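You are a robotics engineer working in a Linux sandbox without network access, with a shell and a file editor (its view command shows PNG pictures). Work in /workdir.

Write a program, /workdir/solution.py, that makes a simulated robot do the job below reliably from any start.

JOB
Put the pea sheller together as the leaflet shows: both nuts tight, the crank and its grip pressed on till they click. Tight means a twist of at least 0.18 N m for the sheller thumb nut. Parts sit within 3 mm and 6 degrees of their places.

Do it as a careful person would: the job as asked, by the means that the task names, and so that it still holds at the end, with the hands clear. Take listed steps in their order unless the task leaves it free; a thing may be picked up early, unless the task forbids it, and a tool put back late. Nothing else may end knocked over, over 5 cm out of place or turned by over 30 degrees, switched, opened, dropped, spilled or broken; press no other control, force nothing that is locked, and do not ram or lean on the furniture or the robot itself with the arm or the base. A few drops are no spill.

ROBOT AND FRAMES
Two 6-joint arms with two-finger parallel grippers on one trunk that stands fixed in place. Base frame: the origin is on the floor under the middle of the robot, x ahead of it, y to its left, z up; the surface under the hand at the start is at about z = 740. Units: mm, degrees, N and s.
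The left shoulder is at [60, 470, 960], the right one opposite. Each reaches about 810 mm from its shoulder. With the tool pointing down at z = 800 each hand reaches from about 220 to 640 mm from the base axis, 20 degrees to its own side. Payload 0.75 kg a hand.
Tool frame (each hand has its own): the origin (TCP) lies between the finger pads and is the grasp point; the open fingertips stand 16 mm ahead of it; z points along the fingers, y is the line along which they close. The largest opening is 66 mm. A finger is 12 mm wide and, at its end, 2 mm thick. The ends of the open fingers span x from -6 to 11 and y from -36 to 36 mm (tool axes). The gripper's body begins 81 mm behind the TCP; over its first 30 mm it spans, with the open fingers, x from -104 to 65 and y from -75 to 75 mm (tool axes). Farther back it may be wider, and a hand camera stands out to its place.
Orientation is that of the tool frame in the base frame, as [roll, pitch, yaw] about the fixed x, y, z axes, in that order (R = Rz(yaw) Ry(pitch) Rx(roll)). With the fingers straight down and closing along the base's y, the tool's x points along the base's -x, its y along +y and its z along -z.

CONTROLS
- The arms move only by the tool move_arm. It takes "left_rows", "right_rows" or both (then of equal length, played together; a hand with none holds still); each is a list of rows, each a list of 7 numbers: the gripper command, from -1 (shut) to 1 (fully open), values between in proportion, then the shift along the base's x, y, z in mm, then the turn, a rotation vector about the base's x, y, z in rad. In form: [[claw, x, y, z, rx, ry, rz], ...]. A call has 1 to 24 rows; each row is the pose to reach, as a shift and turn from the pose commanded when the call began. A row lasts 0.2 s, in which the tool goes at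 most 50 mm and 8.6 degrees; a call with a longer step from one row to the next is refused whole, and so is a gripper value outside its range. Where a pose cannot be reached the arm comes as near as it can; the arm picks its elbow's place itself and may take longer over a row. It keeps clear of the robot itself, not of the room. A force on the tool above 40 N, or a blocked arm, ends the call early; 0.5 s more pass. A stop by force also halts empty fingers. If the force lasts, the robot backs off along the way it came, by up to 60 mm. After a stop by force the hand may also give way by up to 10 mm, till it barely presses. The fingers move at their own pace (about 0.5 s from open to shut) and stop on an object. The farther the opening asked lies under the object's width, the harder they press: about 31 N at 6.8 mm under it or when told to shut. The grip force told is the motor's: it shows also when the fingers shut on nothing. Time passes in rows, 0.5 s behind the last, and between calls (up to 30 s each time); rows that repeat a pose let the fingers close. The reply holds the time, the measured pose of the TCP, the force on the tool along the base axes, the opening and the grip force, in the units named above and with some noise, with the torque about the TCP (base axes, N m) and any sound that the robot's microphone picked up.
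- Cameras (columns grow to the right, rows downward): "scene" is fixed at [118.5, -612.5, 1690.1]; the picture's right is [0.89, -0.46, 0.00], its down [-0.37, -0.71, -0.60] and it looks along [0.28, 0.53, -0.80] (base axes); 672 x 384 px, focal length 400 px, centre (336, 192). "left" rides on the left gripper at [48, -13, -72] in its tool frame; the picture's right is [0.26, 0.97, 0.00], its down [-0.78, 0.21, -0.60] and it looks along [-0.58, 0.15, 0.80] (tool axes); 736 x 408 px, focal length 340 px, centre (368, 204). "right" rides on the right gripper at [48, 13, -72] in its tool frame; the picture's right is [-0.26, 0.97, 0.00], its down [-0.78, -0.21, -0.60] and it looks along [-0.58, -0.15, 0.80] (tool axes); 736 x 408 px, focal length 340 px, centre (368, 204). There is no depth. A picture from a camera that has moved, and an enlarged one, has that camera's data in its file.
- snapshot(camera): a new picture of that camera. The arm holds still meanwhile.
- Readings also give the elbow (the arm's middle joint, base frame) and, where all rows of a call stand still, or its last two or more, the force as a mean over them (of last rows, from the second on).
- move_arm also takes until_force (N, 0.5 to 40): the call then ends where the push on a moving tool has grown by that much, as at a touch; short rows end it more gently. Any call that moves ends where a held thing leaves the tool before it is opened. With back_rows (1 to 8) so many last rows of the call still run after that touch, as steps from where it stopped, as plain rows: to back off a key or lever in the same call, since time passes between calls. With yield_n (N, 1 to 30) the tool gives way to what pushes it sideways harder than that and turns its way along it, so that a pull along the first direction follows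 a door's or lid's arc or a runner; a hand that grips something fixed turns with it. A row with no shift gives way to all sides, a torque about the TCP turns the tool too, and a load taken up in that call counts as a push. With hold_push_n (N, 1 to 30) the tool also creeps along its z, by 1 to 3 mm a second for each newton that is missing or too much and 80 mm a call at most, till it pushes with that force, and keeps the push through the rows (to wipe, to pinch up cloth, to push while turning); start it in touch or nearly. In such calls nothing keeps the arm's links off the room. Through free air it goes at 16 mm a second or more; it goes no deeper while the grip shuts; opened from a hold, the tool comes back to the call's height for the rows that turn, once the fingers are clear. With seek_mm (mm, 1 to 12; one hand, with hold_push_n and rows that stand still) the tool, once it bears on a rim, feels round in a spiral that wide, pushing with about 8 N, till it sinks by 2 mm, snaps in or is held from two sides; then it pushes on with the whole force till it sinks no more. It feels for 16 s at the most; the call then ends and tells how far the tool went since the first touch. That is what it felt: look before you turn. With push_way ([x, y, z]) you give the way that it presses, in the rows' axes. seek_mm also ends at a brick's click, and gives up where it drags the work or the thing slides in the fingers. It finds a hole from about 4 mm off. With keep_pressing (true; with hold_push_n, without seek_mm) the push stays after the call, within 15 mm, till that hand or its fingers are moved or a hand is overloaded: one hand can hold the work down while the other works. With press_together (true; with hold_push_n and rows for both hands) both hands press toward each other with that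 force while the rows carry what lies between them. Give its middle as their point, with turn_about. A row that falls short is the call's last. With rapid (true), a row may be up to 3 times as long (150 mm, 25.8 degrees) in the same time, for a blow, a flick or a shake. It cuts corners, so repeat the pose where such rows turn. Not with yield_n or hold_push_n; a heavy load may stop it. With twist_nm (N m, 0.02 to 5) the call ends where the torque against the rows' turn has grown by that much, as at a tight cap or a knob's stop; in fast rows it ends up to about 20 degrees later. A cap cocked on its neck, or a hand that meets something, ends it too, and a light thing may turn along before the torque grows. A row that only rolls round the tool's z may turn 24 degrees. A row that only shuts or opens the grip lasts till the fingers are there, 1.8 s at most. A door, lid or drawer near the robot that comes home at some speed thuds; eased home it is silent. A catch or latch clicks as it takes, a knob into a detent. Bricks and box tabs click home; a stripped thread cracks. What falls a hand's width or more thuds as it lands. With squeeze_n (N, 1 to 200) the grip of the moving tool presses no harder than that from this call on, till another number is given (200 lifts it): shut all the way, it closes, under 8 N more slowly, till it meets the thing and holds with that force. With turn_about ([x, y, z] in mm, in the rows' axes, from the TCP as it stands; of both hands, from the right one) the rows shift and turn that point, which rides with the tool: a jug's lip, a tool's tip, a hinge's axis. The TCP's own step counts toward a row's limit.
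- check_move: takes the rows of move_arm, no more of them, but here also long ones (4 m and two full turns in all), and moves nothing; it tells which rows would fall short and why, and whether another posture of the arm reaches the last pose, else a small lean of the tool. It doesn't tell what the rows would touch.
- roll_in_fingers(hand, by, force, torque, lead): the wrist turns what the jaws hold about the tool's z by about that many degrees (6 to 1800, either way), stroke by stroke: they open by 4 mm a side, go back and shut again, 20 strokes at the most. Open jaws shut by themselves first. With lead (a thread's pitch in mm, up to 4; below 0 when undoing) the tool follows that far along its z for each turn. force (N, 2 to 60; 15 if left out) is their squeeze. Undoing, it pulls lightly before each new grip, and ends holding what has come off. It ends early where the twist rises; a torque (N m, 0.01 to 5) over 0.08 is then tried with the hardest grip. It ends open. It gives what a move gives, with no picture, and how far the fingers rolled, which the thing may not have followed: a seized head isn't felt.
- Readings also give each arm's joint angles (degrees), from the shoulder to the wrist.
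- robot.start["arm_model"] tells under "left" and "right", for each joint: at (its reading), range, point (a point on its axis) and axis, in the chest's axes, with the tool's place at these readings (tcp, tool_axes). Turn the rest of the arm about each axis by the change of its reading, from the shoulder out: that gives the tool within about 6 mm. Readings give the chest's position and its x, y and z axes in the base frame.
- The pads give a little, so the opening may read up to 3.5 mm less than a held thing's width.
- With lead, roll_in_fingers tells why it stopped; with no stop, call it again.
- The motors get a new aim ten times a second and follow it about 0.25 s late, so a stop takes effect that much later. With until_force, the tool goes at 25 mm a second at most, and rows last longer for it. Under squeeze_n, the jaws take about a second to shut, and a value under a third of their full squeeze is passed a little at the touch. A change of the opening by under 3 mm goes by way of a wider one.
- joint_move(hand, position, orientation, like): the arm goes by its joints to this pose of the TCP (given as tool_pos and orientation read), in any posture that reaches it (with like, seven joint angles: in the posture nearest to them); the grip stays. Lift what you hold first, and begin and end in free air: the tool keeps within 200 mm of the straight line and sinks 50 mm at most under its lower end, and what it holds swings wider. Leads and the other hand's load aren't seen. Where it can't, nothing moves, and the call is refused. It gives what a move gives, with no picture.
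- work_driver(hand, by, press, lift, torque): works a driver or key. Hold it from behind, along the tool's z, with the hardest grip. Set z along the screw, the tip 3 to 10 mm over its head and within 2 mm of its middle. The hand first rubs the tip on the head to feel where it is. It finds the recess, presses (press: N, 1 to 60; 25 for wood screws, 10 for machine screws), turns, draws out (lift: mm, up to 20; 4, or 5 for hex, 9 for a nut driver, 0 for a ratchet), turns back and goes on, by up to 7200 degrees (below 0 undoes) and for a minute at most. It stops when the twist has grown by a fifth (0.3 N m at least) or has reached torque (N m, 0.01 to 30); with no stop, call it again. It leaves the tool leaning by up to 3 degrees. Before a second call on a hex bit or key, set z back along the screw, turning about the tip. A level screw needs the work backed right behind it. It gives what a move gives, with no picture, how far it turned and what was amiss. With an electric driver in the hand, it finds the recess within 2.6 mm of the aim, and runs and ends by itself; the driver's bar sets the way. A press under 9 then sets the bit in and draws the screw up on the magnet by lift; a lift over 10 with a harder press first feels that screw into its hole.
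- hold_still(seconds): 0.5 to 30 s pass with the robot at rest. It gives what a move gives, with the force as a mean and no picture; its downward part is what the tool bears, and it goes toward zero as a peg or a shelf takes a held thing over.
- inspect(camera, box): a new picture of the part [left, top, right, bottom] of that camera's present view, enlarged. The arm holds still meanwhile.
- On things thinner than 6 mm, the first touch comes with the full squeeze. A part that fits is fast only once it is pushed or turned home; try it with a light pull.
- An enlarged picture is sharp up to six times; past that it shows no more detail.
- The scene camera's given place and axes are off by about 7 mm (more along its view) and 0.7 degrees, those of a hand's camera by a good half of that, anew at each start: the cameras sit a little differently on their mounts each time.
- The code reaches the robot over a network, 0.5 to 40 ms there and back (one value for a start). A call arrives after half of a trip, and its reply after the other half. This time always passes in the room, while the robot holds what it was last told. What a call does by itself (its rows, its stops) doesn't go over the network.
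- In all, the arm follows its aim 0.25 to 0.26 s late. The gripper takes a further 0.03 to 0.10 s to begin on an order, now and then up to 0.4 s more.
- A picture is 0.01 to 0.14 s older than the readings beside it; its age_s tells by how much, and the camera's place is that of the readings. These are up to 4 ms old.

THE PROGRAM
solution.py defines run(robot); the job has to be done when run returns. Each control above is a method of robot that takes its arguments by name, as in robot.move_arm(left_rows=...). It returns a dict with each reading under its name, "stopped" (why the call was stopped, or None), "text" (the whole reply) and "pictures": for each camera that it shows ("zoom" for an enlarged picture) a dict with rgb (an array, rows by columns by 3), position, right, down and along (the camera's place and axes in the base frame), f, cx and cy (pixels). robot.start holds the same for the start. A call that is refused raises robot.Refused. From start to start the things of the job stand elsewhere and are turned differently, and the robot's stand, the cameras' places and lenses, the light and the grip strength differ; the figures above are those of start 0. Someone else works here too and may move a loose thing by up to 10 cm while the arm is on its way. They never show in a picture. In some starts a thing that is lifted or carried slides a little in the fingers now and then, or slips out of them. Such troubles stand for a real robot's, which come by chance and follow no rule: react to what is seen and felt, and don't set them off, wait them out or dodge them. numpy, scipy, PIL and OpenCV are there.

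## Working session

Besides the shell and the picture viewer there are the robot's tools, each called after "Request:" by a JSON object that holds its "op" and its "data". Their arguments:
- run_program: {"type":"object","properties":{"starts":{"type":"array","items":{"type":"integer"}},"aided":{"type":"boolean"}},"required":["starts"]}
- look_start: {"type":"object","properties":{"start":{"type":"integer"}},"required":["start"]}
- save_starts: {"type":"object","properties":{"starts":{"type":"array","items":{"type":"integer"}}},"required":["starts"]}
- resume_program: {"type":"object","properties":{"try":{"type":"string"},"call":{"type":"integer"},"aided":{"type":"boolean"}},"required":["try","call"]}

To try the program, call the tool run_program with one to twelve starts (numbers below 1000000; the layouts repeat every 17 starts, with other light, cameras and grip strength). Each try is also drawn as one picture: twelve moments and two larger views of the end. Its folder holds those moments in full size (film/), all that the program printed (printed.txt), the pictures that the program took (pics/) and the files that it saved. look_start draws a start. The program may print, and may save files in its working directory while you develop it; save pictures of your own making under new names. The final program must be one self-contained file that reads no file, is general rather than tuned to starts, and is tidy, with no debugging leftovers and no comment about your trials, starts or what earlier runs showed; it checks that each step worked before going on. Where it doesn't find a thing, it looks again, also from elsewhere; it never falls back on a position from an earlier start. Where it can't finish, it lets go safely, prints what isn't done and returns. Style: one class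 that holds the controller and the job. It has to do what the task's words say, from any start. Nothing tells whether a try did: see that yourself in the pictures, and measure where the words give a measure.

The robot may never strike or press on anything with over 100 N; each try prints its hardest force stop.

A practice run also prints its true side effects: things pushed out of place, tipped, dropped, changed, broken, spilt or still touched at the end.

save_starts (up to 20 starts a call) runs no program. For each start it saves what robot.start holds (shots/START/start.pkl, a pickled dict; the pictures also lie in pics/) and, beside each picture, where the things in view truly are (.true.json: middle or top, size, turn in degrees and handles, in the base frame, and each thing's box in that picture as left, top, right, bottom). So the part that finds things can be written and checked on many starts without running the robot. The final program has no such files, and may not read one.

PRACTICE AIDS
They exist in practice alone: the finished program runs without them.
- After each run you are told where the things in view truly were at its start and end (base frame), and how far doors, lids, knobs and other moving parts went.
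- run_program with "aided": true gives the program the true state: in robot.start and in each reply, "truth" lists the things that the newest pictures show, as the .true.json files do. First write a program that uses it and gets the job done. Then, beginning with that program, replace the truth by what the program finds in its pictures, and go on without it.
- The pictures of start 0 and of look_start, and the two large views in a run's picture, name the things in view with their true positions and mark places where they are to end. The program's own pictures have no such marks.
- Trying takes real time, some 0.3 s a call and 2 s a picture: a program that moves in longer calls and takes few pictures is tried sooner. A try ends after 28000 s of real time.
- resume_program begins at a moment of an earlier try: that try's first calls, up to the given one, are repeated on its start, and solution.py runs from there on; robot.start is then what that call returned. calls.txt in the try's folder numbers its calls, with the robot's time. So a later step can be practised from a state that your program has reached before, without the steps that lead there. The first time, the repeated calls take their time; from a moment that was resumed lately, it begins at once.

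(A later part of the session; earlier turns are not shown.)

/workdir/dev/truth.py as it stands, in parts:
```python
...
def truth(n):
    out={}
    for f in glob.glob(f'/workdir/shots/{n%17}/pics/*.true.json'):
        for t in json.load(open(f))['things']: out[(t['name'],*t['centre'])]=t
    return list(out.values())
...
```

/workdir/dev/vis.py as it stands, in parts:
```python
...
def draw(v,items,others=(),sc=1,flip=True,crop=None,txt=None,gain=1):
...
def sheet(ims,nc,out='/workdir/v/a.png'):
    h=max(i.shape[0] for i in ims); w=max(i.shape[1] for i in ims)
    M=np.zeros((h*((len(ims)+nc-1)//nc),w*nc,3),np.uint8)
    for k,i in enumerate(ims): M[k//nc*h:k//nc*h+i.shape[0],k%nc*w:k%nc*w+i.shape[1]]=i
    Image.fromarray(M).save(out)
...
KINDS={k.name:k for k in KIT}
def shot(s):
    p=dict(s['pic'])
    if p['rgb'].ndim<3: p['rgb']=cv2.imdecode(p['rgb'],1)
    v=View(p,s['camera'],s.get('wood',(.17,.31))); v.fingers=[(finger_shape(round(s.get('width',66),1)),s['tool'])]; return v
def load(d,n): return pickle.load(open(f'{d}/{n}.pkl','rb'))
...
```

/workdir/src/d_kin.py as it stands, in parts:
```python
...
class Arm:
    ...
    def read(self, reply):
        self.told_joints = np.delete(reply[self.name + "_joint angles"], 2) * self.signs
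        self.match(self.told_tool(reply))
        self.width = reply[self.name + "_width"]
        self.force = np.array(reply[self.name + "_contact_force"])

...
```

```bash
cd /workdir && cat src/g_find.py; cat dev/dbg.py dev/e5.py dev/vis.py dev/r5.py build.py
```

```text
    # ------------------------------------------------------------ telling how a part lies

    def ground(self, point):
        """The height of the table, or of a board on it, under a point."""
        boards = [place for name, (_, place) in self.furniture.items() if name.endswith("board")]
        return self.table + 9 * any((np.abs(point - place[:3, 3])[:2] < (160, 135)).all() for place in boards)

    def guesses(self, kind, view, point, evidence, reach, leaning):
        """The poses near a point whose outlines suit the evidence best, lying flat or leaning."""
        small = kind.shape.radius < 45
        ups = kind.leanings(55 if small else 16, 18 if small else 15) if leaning else kind.ups
        places = [pose(point - r @ kind.shape.centre, r) for r in kind.attitudes(ups, 15 if small else 10)]
        result = []
        for score, place in view.match(kind.shape, places, evidence, reach) if places else ():
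            centre = apply(place, kind.shape.centre)
            height = centre[2] - apply(place, kind.shape.corners)[:, 2].min()
            result.append((score, shifted(place, view.on_level(view.project(centre), self.table + 5 + height) - centre)))
        return result

    @staticmethod
    def judge(kind, view, place, evidence, others, reach=None):
        """Fits a pose to one picture."""
        loose = spread(8, 5 + 0.05 * kind.shape.radius)
        fit = view.fit(kind.shape, place, loose, others, reach=reach or 1.5 + 0.06 * kind.shape.radius, rounds=12)
        outline = max(view.match(kind.shape, [fit.pose], evidence, 0, 40)[0][0], 0)
        depth = np.r_[0, 0, 0, 0.02 * apply(inv(fit.pose), view.eye)]
        covariance = np.linalg.inv(np.linalg.inv(loose) + fit.information) + spread(0.3, 0.2) + np.outer(depth, depth)
        return Thing(kind, fit.pose, covariance, view, np.sqrt(fit.score * outline), (fit.score - 0.3) * fit.length * outline ** 2)

    def recognise(self, kinds, view, point, others=(), reach=None):
        """Ways in which a part of those kinds could lie near a point, the likeliest first."""
        evidence = {kind: view.evidence(kind.paints, others) for kind in kinds}
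        found = []
        for leaning in (False, True):
            guesses = {kind: self.guesses(kind, view, point, evidence[kind], reach or 0.6 * kind.shape.radius, leaning)
                       for kind in kinds}
            least = max([0.4] + [0.82 * guessed[0][0] for guessed in guesses.values() if guessed])
            found += [self.judge(kind, view, place, evidence[kind], others)
                      for kind in kinds for score, place in guesses[kind][:12] if score > least]
            if not found:
                return []
            best = max(found, key=lambda thing: thing.merit)
            kinds = [best.kind]
            if best.kind.shape.radius > 45 and best.merit > 0.7:
                break
        return sorted((thing for thing in found if thing.kind is best.kind), key=lambda thing: -thing.support)

    def examine(self, thing, view):
        """Looks for a part where it should lie, and weighs what is found against its last picture."""
        kind, others = thing.kind, self.bodies([thing])
        evidence, earlier = view.evidence(kind.paints, others), thing.view
        start = view.match(kind.shape, [thing.pose], evidence, 10, 40)[0][1]
        found = [self.judge(kind, view, start, evidence, others), *self.recognise([kind], view, thing.centre, others)[:4]]
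        found = [new for new in found if new.merit > 0.5]
        if earlier is not None and found:
            evidence = earlier.evidence(kind.paints, others)
            for new in found:
                rays = unit([new.centre - view.eye, earlier.eye - thing.centre]).T
                along = np.linalg.solve(rays.T @ rays + 0.01 * np.eye(2), rays.T @ (thing.centre - new.centre))[0]
                old = self.judge(kind, earlier, shifted(new.pose, np.clip(along, -15, 15) * rays[:, 0]), evidence, others)
                if old.merit > 0.5 and np.linalg.norm(old.centre - new.centre) < 20:
                    new.absorb(old.pose, old.covariance + spread(0.5, 1.2))
                    new.support, new.sightings = new.support + old.support, 2
        if found:
            vars(thing).update(vars(max(found, key=lambda new: new.support)))
            self.rest(thing)
        return bool(found)

    def rest(self, thing):
        """Uses the knowledge that a loose part lies on the table or on a board."""
        if "leaflet" not in self.furniture:
            return
        lowest = thing.corners[thing.corners[:, 2].argmin()]
        tilt = min(angle(thing.pose[:3, :3] @ twin[:3, :3] @ up, Z) for twin in thing.kind.twins for up in thing.kind.ups)
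        level = min(self.ground(thing.centre), self.ground(lowest) if tilt > 2.5 else np.inf)
        gap = level - lowest[2] + 2 * (thing.kind in (GREEN_ROLLER, CREAM_ROLLER))
        upward = np.r_[0, 0, 0, thing.pose[2, :3]]
        variance = upward @ thing.covariance @ upward + 0.7 ** 2
        if gap ** 2 < 9 * variance:
            gain = thing.covariance @ upward / variance
            thing.pose, thing.covariance = nudge(thing.pose, gain * gap), thing.covariance - variance * np.outer(gain, gain)

    def close_up(self, arm, thing):
        return self.look(arm, thing.centre, 1.6 * thing.shape.radius + 45)

    # ------------------------------------------------------------ surveying the table

    def missing(self):
        kinds = [thing.kind for thing in self.things]
        return [kind for kind in dict.fromkeys(KIT) if kinds.count(kind) < KIT.count(kind)]

    def scan(self, arm, view):
        """Looks closely at each patch of paint that no known thing explains, and at things seen only once."""
        for thing in [thing for thing in self.things if thing.sightings < 2]:
            if (view.shows(thing.corners, self.bodies([thing])).mean() > 0.9 and view.scale(thing.centre) > 0.6
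                    and (thing.view is None or angle(thing.view.eye - thing.centre, view.eye - thing.centre) > 15)
                    and not self.examine(thing, self.close_up(arm, thing))):
                self.things.remove(thing)
        known = len(self.things)
        for paint, point, extent in view.blobs(self.bodies(), self.table + 14):
            kinds = [kind for kind in dict.fromkeys(KIT) if kind.paints[0] == paint and 0.7 < extent / kind.shape.radius < 3.2]
            if (kinds and view.scale(point) > 0.55 and (point[:2] > self.top[0] - 10).all() and (point[:2] < self.top[1]).all()
                    and view.unhidden(point[None] - 12 * unit(point - view.eye) - 14 * Z, self.bodies()[known:])[0]
                    and not any(thing.shape.distance(apply(inv(thing.pose), [point]))[0] < 8 for thing in self.things)):
                found = self.recognise(kinds, self.look(arm, point, 1.3 * extent + 50), point, self.bodies())
                if found and found[0].merit > 0.55:
                    self.things.append(found[0])
                    self.rest(found[0])

    def spot_frame(self, view):
        """The pose of the frame as one picture has it, searched for with no knowledge of it; or None."""
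        evidence, fits = view.evidence(FRAME.paints, ()), [Fit(None)]
        for paint, point, extent in view.blobs((), self.table + 70, 0.2):
            for depth in (0.9, 0.95, 1, 1.05, 1.1) if paint == "blue" and extent > 120 else ():
                centre = view.eye + depth * (point - view.eye)
                places = [pose(centre - r @ FRAME.shape.centre, r) for r in FRAME.attitudes([Z], 5)]
                for _, place in view.match(FRAME.shape, places, evidence, 70, 30)[:3]:
                    fits.append(view.fit(FRAME.shape, place, spread(5, 30), reach=12, rounds=21))
        best = max(fits, key=lambda fit: fit.score)
        return best.pose if best.score > 0.42 else None

    def find_frame(self, arm):
        """Finds the frame afresh, trying several viewpoints."""
        for x, y in ((470, 70), (420, 180), (420, -40), (560, 70), (350, 70)):
            posture = self.lookout(arm, np.array([x, y, self.table]), 380, 25, -40 * arm.side)
            if posture is not None:
                self.travel(arm, posture)
                view = self.look(arm)
                seen = self.spot_frame(view)
                if seen is not None:
                    if self.frame is not None and seen[:3, 0] @ self.frame[:3, 0] < 0:
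                        seen = seen @ FRAME.twins[1]
                    self.frame = pose((*seen[:2, 3], self.table), turn(Z, heading(seen[:3, 0])))
                    self.doubt_frame(5, 30)
                    if self.sight_frame(arm, view, guess=seen):
                        return
        raise Setback("the frame wasn't found")

    def study_frame(self, arm):
        """Calibrates an arm on the frame from several sides; tells how much better the studs fit than turned about."""
        shape, sightings, agreement = Shape(studs(), 1.0), 0, 0.0
        for azimuth, slant in ((-40, 30), (-100, 35), (30, 30), (170, 15), (-70, 20), (0, 20), (-140, 25), (-30, 45)):
            posture = self.lookout(arm, apply(self.frame, (0, 0, 60)), 290, slant, azimuth * arm.side)
            if posture is None or sightings == 4:
                continue
            self.travel(arm, posture)
            view = self.look(arm)
            seen = self.spot_frame(view) if sightings == 0 else None
            if seen is not None and seen[:3, 0] @ self.frame[:3, 0] < 0:
                seen = seen @ FRAME.twins[1]
            if self.sight_frame(arm, view, guess=seen):
                sightings += 1
                if sightings > 2:
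                    view = self.look(arm, apply(self.frame, (0, 0, 150)), 130)
                    scores = [view.fit(shape, self.frame @ twin, spread(0.3, 1)).score for twin in FRAME.twins]
                    agreement += scores[0] - scores[1]
        if sightings < 3:
            raise Setback("the %s camera didn't see the frame well" % arm.name)
        return agreement

    def sweep_table(self, arm, cells, seen, times, azimuth=None, searching=False):
        """Looks over the cells on an arm's side till each has been seen that often; gives the pictures."""
        near = np.linalg.norm(cells[:, None] - cells, axis=2)
        ours = (cells[:, 1] - 40) * arm.side > 0
        views = []
        while True:
            gain = (near < 140) @ (np.maximum(times - seen, 0) ** 2 * ours) * (seen < times) * ours
            if gain.max() < (2 if searching else 5) or searching and not self.missing():
                return views
            target = gain.argmax()
            seen[near[target] < 45] += 1
            posture = self.lookout(arm, cells[target], 370, 20 if azimuth is None else 30, azimuth)
            if posture is not None:
                self.travel(arm, posture)
                views.append(self.look(arm))
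                self.scan(arm, views[-1])
                if searching:
                    self.weed()
                seen += views[-1].shows(cells + 15 * Z, self.bodies()[-1:], 25) & (np.linalg.norm(cells - views[-1].eye, axis=1) < 560)

    def cells(self):
        """Points all over the table, but for those under the frame and the leaflet."""
        xs, ys = (np.arange(low + 15, high, 35) for low, high in self.top.T)
        cells = np.array([(x, y, self.table) for x in xs for y in ys])
        for shape, place in [(FRAME.shape, self.frame), *([self.furniture["leaflet"]] if "leaflet" in self.furniture else [])]:
            cells = cells[shape.distance(apply(inv(place), cells + Z)) > 0]
        return cells

    def mosaic(self, views, xs, ys, height):
        """The colours on a level, put together from several pictures; NaN where none shows them."""
        points = np.stack([*np.meshgrid(xs, ys, indexing="ij"), np.full((len(xs), len(ys)), height)], -1)
        total = np.zeros(points.shape)
        for view in views:
            free = ~view.covered([(FRAME.shape, self.frame)], 3)
            layers = np.dstack([chroma(view.rgb) - view.wood, np.ones_like(free)]).astype(np.float32) * free[..., None]
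            nearness = (300 / np.linalg.norm(points - view.eye, axis=2)) ** 8
            total += cv2.remap(layers, view.project(points).astype(np.float32), None, cv2.INTER_NEAREST) * nearness[..., None]
        return np.where(total[..., 2:] > 1e-5, total[..., :2] / (total[..., 2:] + 1e-12), np.nan)

    @staticmethod
    def lay(values, length, width, yaw=0.0):
        """For each 2 mm cell, how much higher the values are inside than outside the near edge and
        the sides of a rectangle whose near edge is centred there."""
        half = int(max(length, width / 2) / 2) + 25
        grid = 2.0 * np.stack(np.mgrid[-half:half + 1, -half:half + 1], -1) @ turn(Z, yaw)[:2, :2]
        depth = np.minimum(grid[..., 0], width / 2 - np.abs(grid[..., 1]))
        template = np.clip(depth, -1, 1) * (np.abs(depth) < 16) * (grid[..., 0] < length)
        known = np.isfinite(values).astype(np.float32)
        inside, outside = (np.maximum(sign * template, 0).astype(np.float32) for sign in (1, -1))
        means = [cv2.filter2D(np.nan_to_num(values).astype(np.float32), -1, band, borderType=cv2.BORDER_CONSTANT)
                 / (cv2.filter2D(known, -1, band, borderType=cv2.BORDER_CONSTANT) + 0.1 * band.sum()) for band in (inside, outside)]
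        return means[0] - means[1]

    @staticmethod
    def step(places, profile, low, high):
        """Where between low and high a profile rises most."""
        rise = np.convolve(profile, np.repeat([1.0, -1.0], 6), "same")
        return places[np.where((places > low) & (places < high), np.nan_to_num(rise), -9).argmax()] - 1

    def map_furniture(self, views):
        """Finds the two boards, the table's edges and the leaflet; a wall runs along the left edge."""
        xs, ys = np.arange(150, 860, 2.0), np.arange(-850, 950, 2.0)
        u, v = self.mosaic(views, xs, ys, self.table + 9).transpose(2, 0, 1)
        pale = self.lay(np.where((np.abs(u) < 0.13) & (np.abs(v) < 0.13), -u, np.nan), 300, 270)
        boards = []
        for arm in self.arms:
            allowed = np.outer((xs > 260) & (xs < 420), np.abs(ys - self.frame[1, 3] - 300 * arm.side) < 160)
            row, column = np.unravel_index(np.where(allowed, pale, -1).argmax(), pale.shape)
            boards.append(np.array([xs[row] + 160, ys[column], self.table]))
            self.furniture[arm.name + " board"] = (board_shape(), pose(boards[-1]))
        middle = np.mean(boards, axis=0)
        u, v = self.mosaic(views, xs, ys, self.table).transpose(2, 0, 1)
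        redness = np.ma.masked_invalid(np.clip(u, -0.2, 0.1))
        rows = redness[:, np.abs(ys - middle[1]) < 550].mean(1).filled(np.nan)
        columns = redness[np.abs(xs - middle[0]) < 160].mean(0).filled(np.nan)
        near = self.step(xs, rows, middle[0] - 280, middle[0] - 175)
        right = self.step(ys, columns, boards[1][1] - 520, boards[1][1] - 200)
        left = self.step(ys, -columns, boards[0][1] + 200, boards[0][1] + 520)
        self.top = np.array([(near, right), (middle[0] + 300, left)])
        self.furniture["wall"] = (self.furniture["wall"][0], pose((0, left, 0)))
        allowed = np.outer(xs > middle[0] + 120, np.abs(ys - middle[1]) < 250)
        scores = {yaw: self.lay(-np.clip(v, -0.25, 0), 40, 422, yaw) * allowed for yaw in np.arange(-20, 21, 1.0)}
        yaw = max(scores, key=lambda yaw: scores[yaw].max())
        row, column = np.unravel_index(scores[yaw].argmax(), u.shape)
        self.furniture["leaflet"] = (leaflet_shape(), pose((xs[row], ys[column], self.table), turn(Z, yaw)))
        self.furniture["unknown"] = (Shape(box((middle[0] + 280, 1100), (-800, 800), (700, 810)), 100), pose())

    def weed(self):
        """Forgets what can't be a part: things off the table or in the leaflet, and the worst of too many."""
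        shape, place = self.furniture["leaflet"]
        kept = []
        for thing in sorted(self.things, key=lambda thing: -thing.merit - 0.2 * thing.sightings - thing.placed):
            if (thing.placed or (thing.centre[:2] > self.top[0]).all() and (thing.centre[:2] < self.top[1]).all()
                    and shape.distance(apply(inv(place), [thing.centre]))[0] > 0
                    and [other.kind for other in kept].count(thing.kind) < KIT.count(thing.kind)):
                kept.append(thing)
        self.things = kept

    def search(self):
        """Looks over the table, from a new side each round, till no part is missing."""
        cells = self.cells()
        for azimuth in (None, 60, -60, 150):
            seen = np.zeros(len(cells))
            for arm in self.arms:
                if self.missing():
                    self.park(self.other(arm))
                    self.sweep_table(arm, cells, seen, 1, azimuth, searching=True)

    def survey(self):
        """Calibrates both arms and finds the frame, the furniture and the parts."""
        left, right = self.arms
        for arm in self.arms:
            self.calibrate_mount(arm, self.view(arm, self.robot.start["pictures"][arm.name]))
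        self.park(right)
        self.find_frame(left)
        agreement = self.study_frame(left)
        self.park(left)
        if agreement + self.study_frame(right) < 0:
            about = np.eye(36)
            about[30:, 30:] = adjoint(FRAME.twins[1])
            self.frame, self.doubt = self.frame @ FRAME.twins[1], about @ self.doubt @ about.T
        cells = self.cells()
        middling = np.abs(cells[:, 1] - self.frame[1, 3])
        seen = 1.0 * (cells[:, 0] > 650) * (1 + (middling < 150)) + (middling > 520) + (cells[:, 0] < 280)
        views = self.sweep_table(right, cells, seen, 2)
        self.park(right)
        views += self.sweep_table(left, cells, seen, 2)
        self.map_furniture(views)
        self.weed()
        for thing in self.things:
            self.rest(thing)
        self.search()
        return views
import pickle, time, traceback
np.set_printoptions(precision=2,suppress=True,linewidth=200)
OUT=open('o.txt','w')
def log(*a): print(*[round(float(x),2) if isinstance(x,(float,np.floating)) else x for x in a],file=OUT,flush=True)
DEG=np.array([57.3,57.3,57.3,1,1,1])
def light(v): return dict(pic=dict(rgb=v.rgb,f=v.f,cx=v.middle[0]+.5,cy=v.middle[1]+.5),camera=v.camera,tool=v.fingers[0][1],wood=v.wood)
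MOVES=[]; SHOTS=[]
_follow=PeaSheller.follow
def follow(self,arm,path,pace=1.0,free=True,**o):
    q0=arm.joints; a0=arm.aim.copy(); r=_follow(self,arm,path,pace,free,**o); path=np.atleast_2d(path)
    MOVES.append(dict(h=arm.name,q0=q0,a0=a0,path=path,q1=arm.joints,a1=arm.aim.copy(),off=arm.offsets,free=free,load=arm.load.kind.name if arm.load else None,force=arm.force,t=self.reply['t'],sent=self.sent))
    return r
PeaSheller.follow=follow
_play=PeaSheller.play
def play(self,arm,aims,pace=1.0,**o):
    self.sent=aims[-1]; return _play(self,arm,aims,pace,**o)
PeaSheller.play=play
_look=PeaSheller.look
def look(self,arm,point=None,field=None):
    v=_look(self,arm,point,field); d=light(v); d['pic']['rgb']=cv2.imencode('.jpg',v.rgb,[cv2.IMWRITE_JPEG_QUALITY,97,cv2.IMWRITE_JPEG_SAMPLING_FACTOR,cv2.IMWRITE_JPEG_SAMPLING_FACTOR_444])[1]
    import sys
    v.index=len(SHOTS); SHOTS.append(dict(d,h=arm.name,point=point,width=arm.width,t=self.reply['t'],by=sys._getframe(1).f_code.co_name,q=arm.told_joints,frame=self.frame)); return v
PeaSheller.look=look
def dump(name,x): pickle.dump(x,open(name+".pkl","wb"))
def tilt(T): return round(angle(T[:3,2],Z),1)
def things(j): return [dict(name=t.kind.name,pose=t.pose,cov=t.covariance,merit=t.merit,sightings=t.sightings,view=getattr(t.view,'index',None)) for t in j.things]
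def run(robot):
    j=PeaSheller(robot); t0=time.time(); c0=time.process_time(); views=[]
    try:
        views,ag=j.survey(); log('agreement',ag)
    except Exception: log(traceback.format_exc())
    log('wall',time.time()-t0,'cpu',time.process_time()-c0,'sim',j.reply['t'],'shots',len(SHOTS),'views',len(views))
    dump('shots',SHOTS); dump('moves',MOVES); dump('state',dict(frame=j.frame,arms=[a.__dict__ for a in j.arms],things=things(j),top=j.top,furn={k:v[1] for k,v in j.furniture.items()},views=[v.index for v in views]))
import os; os.environ['OMP_NUM_THREADS']='1'
import pickle,sys,json,glob,time
for _f in sorted(glob.glob('/workdir/src/*.py'))[:1]: pass
exec(compile(''.join(open(f).read() for f in sorted(glob.glob('/workdir/src/*.py'))),'/workdir/solution.py','exec'))
np.set_printoptions(precision=2,suppress=True,linewidth=170)
from PIL import Image
def campose(p): return pose(p['position'],orthonormal(np.array([p['right'],p['down'],p['along']]).T))
def mkview(p): return View(p,campose(p))
def draw(v,items,others=(),sc=1,flip=True,crop=None,txt=None,gain=1):
    im=cv2.resize(np.clip(v.rgb*float(gain),0,255).astype(np.uint8),None,fx=sc,fy=sc,interpolation=cv2.INTER_CUBIC if sc>=1 else cv2.INTER_AREA).copy()
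    cols=[(255,0,0),(0,255,0),(255,255,0),(255,0,255),(0,255,255)]
    for k,(s,T) in enumerate(items):
        P,t,w,_=v.visible(s,T,[o for o in list(others)+list(items) if o[1] is not T],most=5000,fingers=False)
        for u in v.project(apply(T,P)): cv2.circle(im,tuple((((u+.5)*sc-.5)*16).astype(int)),12,cols[k%5],-1,cv2.LINE_AA,4)
    if crop is not None:
        s,T=items[0]; c=(v.project(apply(T,s.centre))*sc).astype(int); im=cv2.getRectSubPix(im,crop,(float(np.clip(c[0],crop[0]/2,max(crop[0]/2,im.shape[1]-crop[0]/2))),float(np.clip(c[1],crop[1]/2,max(crop[1]/2,im.shape[0]-crop[1]/2)))))
    if flip: im=im[::-1,::-1].copy()
    if txt: cv2.putText(im,txt,(3,14),0,0.5,(255,255,255),1,cv2.LINE_AA)
    return im
def sheet(ims,nc,out='/workdir/v/a.png'):
    h=max(i.shape[0] for i in ims); w=max(i.shape[1] for i in ims)
    M=np.zeros((h*((len(ims)+nc-1)//nc),w*nc,3),np.uint8)
    for k,i in enumerate(ims): M[k//nc*h:k//nc*h+i.shape[0],k%nc*w:k%nc*w+i.shape[1]]=i
    Image.fromarray(M).save(out)
class FakeRobot:
    def __init__(s,n): s.start=pickle.load(open(f'/workdir/shots/{n}/start.pkl','rb'))
KINDS={k.name:k for k in KIT}
def shot(s):
    p=dict(s['pic'])
    if p['rgb'].ndim<3: p['rgb']=cv2.imdecode(p['rgb'],1)
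    v=View(p,s['camera'],s.get('wood',(.17,.31))); v.fingers=[(finger_shape(round(s.get('width',66),1)),s['tool'])]; return v
def load(d,n): return pickle.load(open(f'{d}/{n}.pkl','rb'))
exec(open('/workdir/dev/truth.py').read().split('if __name__')[0])
exec(open('/workdir/dev/vis.py').read())
NM={'bearing fork':'fork','green roller':'green','cream roller':'cream','pressure block':'block','spring':'spring','pod guide':'guide','bridge':'bridge','thumb nut':'nut','crank':'sheller crank','crank grip':'grip','white pea catcher':'white','yellow hull catcher':'yellow'}
for d in sys.argv[1:]:
    n=int(d.split('start')[1]); st=load(d,'state'); print('==',d,open(d+'/o.txt').read()[-600:].strip())
    if st['frame'] is None: continue
    T=truth(n); f=[t for t in T if 'frame' in t['name']][0]; sh=st['frame'][:3,3]-(*f['centre'][:2],740)
    print('frame',sh,round(heading(st['frame'][:3,0]),1),f['yaw'],st['top'].ravel(),[(k[:5],*v[:2,3].round(),round(heading(v[:3,0]))) for k,v in st['furn'].items() if 'board' in k or 'leaf' in k].__str__().replace('np.float64',''))
    left=list(T); out=[]
    for t in st['things']:
        k=KINDS[t['name']]; c=apply(t['pose'],k.shape.centre)-sh; C=[x for x in left if NM[k.name] in x['name']]
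        m=min(C,key=lambda x:np.linalg.norm(c-x['centre'])) if C else None; tl=angle(t['pose'][:3,2],Z)
        if m and np.linalg.norm(c-m['centre'])<15:
            left.remove(m); e=c-m['centre']; dt=min(abs(tl-m['tilt']),abs(180-tl-m['tilt']) if k.reversible else 999)
            if np.abs(e).max()>3 or dt>4 or t['merit']<.6: out.append(f"  {k.name} {e} tilt {tl:.0f}/{m['tilt']} m {t['merit']:.2f} s{t['sightings']} v{t['view']}")
        else: out.append(f"  EXTRA {k.name} {c} tilt {tl:.0f} m {t['merit']:.2f} s{t['sightings']} v{t['view']}")
    print(len(st['things']),'missing',[(x['name'],x['centre']) for x in left if 'frame' not in x['name']]); print('\n'.join(out))
import sys,glob
src=''.join(open(f).read() for f in sorted(glob.glob('/workdir/src/*.py')))
for f in sys.argv[1:]: src+='\n\n'+open(f).read()
open('/workdir/solution.py','w').write(src); compile(src,'s','exec'); print(src.count('\n'),'lines')
```

View /workdir/start0/pics/000_scene.png

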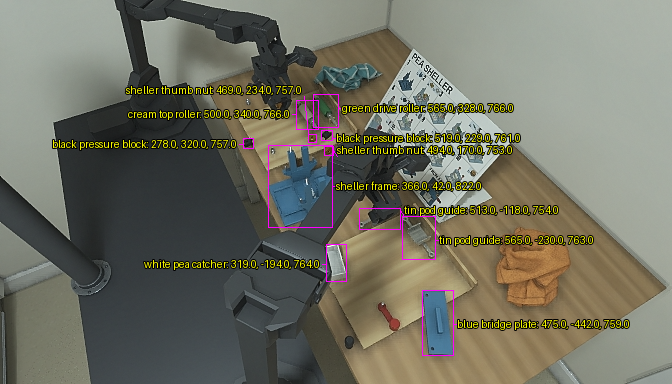

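```bash
cd /workdir && ls runs/006_start1/ && cat dev/truth.py && python3 - <<'E'
exec(open('/workdir/dev/truth.py').read().split('if __name__')[0])
for n in (0,3,14):
    print('==',n)
    for t in truth(n): print(t['name'],t['centre'],t.get('size'),t['yaw'],t['tilt'])
E
```

```text
calls.txt
film
film.png
leaf_01.png
leaf_02.png
leaf_03.png
leaf_04.png
leaf_05.png
leaf_06.png
leaf_07.png
leaf_08.png
leaf_09.png
leaf_10.png
leaf_11.png
leaf_12.png
leaf_13.png
leaf_14.png
pics
printed.txt
solution.py
import json,glob
def truth(n):
    out={}
    for f in glob.glob(f'/workdir/shots/{n%17}/pics/*.true.json'):
        for t in json.load(open(f))['things']: out[(t['name'],*t['centre'])]=t
    return list(out.values())
if __name__=='__main__':
    for n in range(17): print(n,len(truth(n)),[t['name'] for t in truth(n) if 'crank' in t['name']])
== 0
sheller frame [366.0, 42.0, 822.0] [156.0, 204.0, 165.0] 86.0 0
bronze bearing fork [443.0, 428.0, 773.0] [20.0, 30.0, 49.0] -78.0 0
black pressure block [278.0, 320.0, 757.0] [20.0, 30.0, 24.0] 76.0 21
roller spring [336.0, 244.0, 758.0] [13.0, 13.0, 18.0] 102.0 0
tin pod guide [513.0, -118.0, 754.0] [139.0, 40.0, 29.0] 3.0 0
bronze bearing fork [374.0, 163.0, 764.0] [20.0, 30.0, 49.0] -1.0 0
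black pressure block [519.0, 229.0, 761.0] [20.0, 30.0, 24.0] -68.0 0
roller spring [349.0, 510.0, 749.0] [13.0, 13.0, 18.0] -177.0 0
tin pod guide [565.0, -230.0, 763.0] [139.0, 40.0, 29.0] -90.0 0
white pea catcher [319.0, -194.0, 764.0] [85.0, 58.0, 30.0] 77.0 0
yellow hull catcher [557.0, 61.0, 755.0] [85.0, 58.0, 30.0] 71.0 0
green drive roller [565.0, 328.0, 766.0] [30.0, 30.0, 176.0] -176.0 90
cream top roller [500.0, 340.0, 766.0] [30.0, 30.0, 152.0] -167.0 90
blue bridge plate [475.0, -442.0, 759.0] [148.0, 55.0, 24.0] 62.0 5
sheller thumb nut [494.0, 170.0, 753.0] [26.0, 26.0, 17.0] -76.0 90
sheller thumb nut [469.0, 234.0, 757.0] [26.0, 26.0, 17.0] -173.0 0
== 3
sheller frame [535.0, 75.0, 822.0] [156.0, 204.0, 165.0] -90.0 0
bronze bearing fork [565.0, 185.0, 755.0] [20.0, 30.0, 49.0] 4.0 90
black pressure block [426.0, 338.0, 761.0] [20.0, 30.0, 24.0] -77.0 0
roller spring [326.0, 208.0, 749.0] [13.0, 13.0, 18.0] -88.0 0
tin pod guide [362.0, -71.0, 761.0] [139.0, 40.0, 29.0] 85.0 6
bronze bearing fork [677.0, 385.0, 764.0] [20.0, 30.0, 49.0] 162.0 0
black pressure block [316.0, 289.0, 752.0] [20.0, 30.0, 24.0] -154.0 0
roller spring [469.0, 197.0, 749.0] [13.0, 13.0, 18.0] -142.0 0
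tin pod guide [597.0, -334.0, 763.0] [139.0, 40.0, 29.0] -90.0 0
white pea catcher [346.0, -385.0, 762.0] [85.0, 58.0, 30.0] 124.0 7
yellow hull catcher [468.0, -155.0, 764.0] [85.0, 58.0, 30.0] -90.0 0
green drive roller [615.0, 378.0, 766.0] [30.0, 30.0, 176.0] 180.0 90
cream top roller [550.0, 390.0, 766.0] [30.0, 30.0, 152.0] -180.0 90
blue bridge plate [457.0, -363.0, 761.0] [148.0, 55.0, 24.0] 77.0 0
sheller thumb nut [350.0, 160.0, 748.0] [26.0, 26.0, 17.0] -27.0 0
sheller thumb nut [348.0, 104.0, 748.0] [26.0, 26.0, 17.0] 61.0 0
== 14
sheller frame [512.0, 165.0, 822.0] [156.0, 204.0, 165.0] 149.0 0
bronze bearing fork [407.0, 629.0, 764.0] [20.0, 30.0, 49.0] 135.0 0
black pressure block [315.0, 348.0, 752.0] [20.0, 30.0, 24.0] 103.0 0
roller spring [465.0, 318.0, 747.0] [13.0, 13.0, 18.0] -171.0 90
tin pod guide [545.0, -80.0, 763.0] [139.0, 40.0, 29.0] -90.0 0
bronze bearing fork [340.0, 213.0, 764.0] [20.0, 30.0, 49.0] 121.0 0
black pressure block [470.0, 443.0, 761.0] [20.0, 30.0, 24.0] -82.0 0
roller spring [333.0, 302.0, 749.0] [13.0, 13.0, 18.0] 75.0 0
tin pod guide [615.0, -80.0, 763.0] [139.0, 40.0, 29.0] -90.0 0
white pea catcher [362.0, -57.0, 764.0] [85.0, 58.0, 30.0] -42.0 0
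yellow hull catcher [468.0, -55.0, 764.0] [85.0, 58.0, 30.0] -90.0 0
green drive roller [615.0, 478.0, 766.0] [30.0, 30.0, 176.0] 178.0 90
cream top roller [550.0, 490.0, 766.0] [30.0, 30.0, 152.0] -169.0 90
blue bridge plate [530.0, -285.0, 759.0] [148.0, 55.0, 24.0] -66.0 5
sheller thumb nut [330.0, 562.0, 752.0] [26.0, 26.0, 17.0] 64.0 46
sheller thumb nut [343.0, 430.0, 757.0] [26.0, 26.0, 17.0] -2.0 0
```

```bash
cd /workdir && cat dev/mont.py; ls v | head -40; cat tab.py
```

```text
import sys
from PIL import Image, ImageDraw
out=sys.argv[1]; nc=int(sys.argv[2]); sc=float(sys.argv[3]); fs=sys.argv[4:]
ims=[Image.open(f).convert('RGB') for f in fs]
ims=[i.resize((int(i.width*sc),int(i.height*sc)),Image.LANCZOS) for i in ims]
w=max(i.width for i in ims); h=max(i.height for i in ims)
M=Image.new('RGB',(w*nc,h*((len(ims)+nc-1)//nc)))
for k,i in enumerate(ims):
    ImageDraw.Draw(i).text((2,2),fs[k].split('/')[-1],fill=(255,255,0))
    M.paste(i,(k%nc*w,k//nc*h))
M.save(out)
a.png
b.png
c.png
import json,pickle,sys
for s in range(17):
    seen={}
    for c in ('scene','left','right'):
        d=json.load(open(f'shots/{s}/pics/000_{c}.true.json'))
        for t in d['things']:
            seen[(t['name'],tuple(t['centre']))]=t
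    st=pickle.load(open(f'shots/{s}/start.pkl','rb'))
    print('== start',s,st['left_tool_pos'],st['right_tool_pos'],st['chest position'], st['pictures']['scene']['position'])
    for k,t in sorted(seen.items()):
        print('  ',t['name'].ljust(24),[int(v) for v in t['centre']],int(t['yaw']),t['tilt'],[int(v) for v in t['foot_top_z']], {k:v for k,v in t.items() if k not in('name','centre','yaw','tilt','foot_top_z','box','size')} or '')
```

View /workdir/runs/006_start1/leaf_01.png

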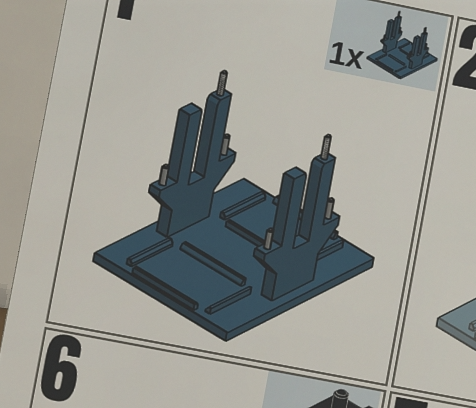

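```bash
cd /workdir && python3 dev/mont.py v/b.png 3 0.7 runs/006_start1/leaf_0[5-9].png runs/006_start1/leaf_1[0-4].png && python3 - <<'E'
exec(open('/workdir/dev/truth.py').read().split('if __name__')[0])
for n in range(17):
    T=truth(n); f=[t for t in T if 'frame' in t['name']][0]
    s=''
    for t in T:
        if t['tilt']>3 and 'roller' not in t['name'].replace('roller spring',''): s+=f" {t['name'].split()[-1]}:{t['tilt']}"
    print(n,[int(v) for v in f['centre'][:2]],int(f['yaw']),'maxx',max(int(t['centre'][0]) for t in T),s)
E
```

```text
0 [366, 42] 86 maxx 565  block:21 plate:5 nut:90
1 [465, 137] -75 maxx 689 
2 [554, 0] -83 maxx 616  block:25 plate:12
3 [535, 75] -90 maxx 677  fork:90 guide:6 catcher:7
4 [496, 60] -97 maxx 565  block:23 plate:4
5 [514, 1] -78 maxx 565  plate:6
6 [535, -25] -90 maxx 615  block:19 catcher:10 plate:6
7 [559, -6] 91 maxx 633  block:31
8 [445, -29] -89 maxx 736  spring:90 fork:90 block:20
9 [530, 25] -87 maxx 698  plate:5
10 [439, 91] 109 maxx 738  block:90 catcher:12 plate:4
11 [535, 25] -90 maxx 620  block:19
12 [485, 25] -90 maxx 564  block:22 spring:90
13 [552, 16] -96 maxx 615  fork:90 block:33 catcher:12 catcher:10
14 [512, 165] 149 maxx 615  spring:90 plate:5 nut:46
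15 [368, 166] -87 maxx 631  plate:4
16 [501, -26] -93 maxx 655  guide:7
```

View /workdir/v/b.png

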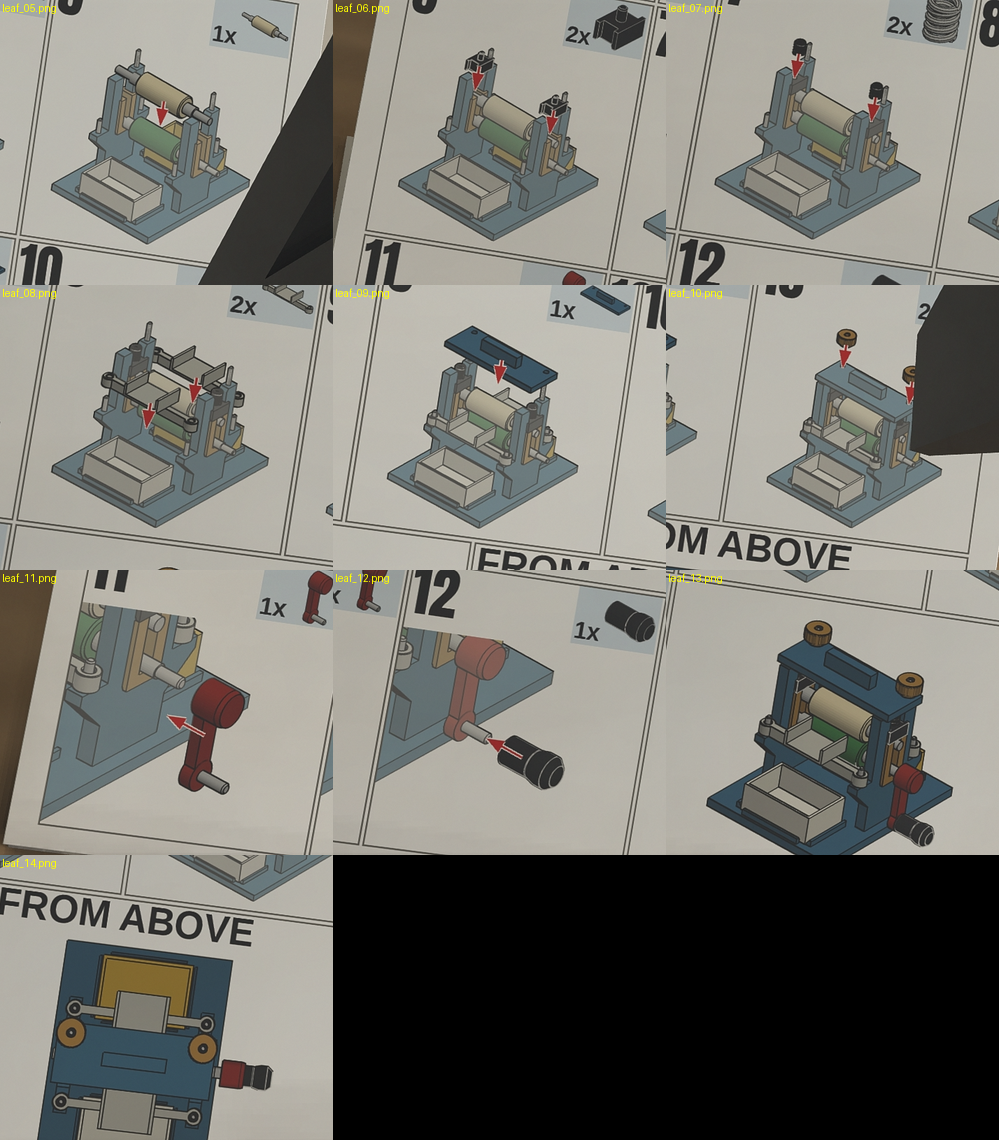

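```bash
cd /workdir && cp -r src bak/src_1925 && python3 - <<'E'
exec(open('/workdir/dev/vis.py').read())
ims=[]
for d in ('runs/014_start3','runs/014_start5'):
    S=load(d,'shots'); st=load(d,'state')
    for t in st['things']:
        if 'green' in t['name']:
            v=shot(S[t['view']]); ims.append(draw(v,[(KINDS[t['name']].shape,t['pose'])],gain=1.3))
        if 'cream' in t['name']:
            v=shot(S[t['view']]); ims.append(draw(v,[],gain=1.3))
sheet(ims,2)
E
```

```text
(no output)
```

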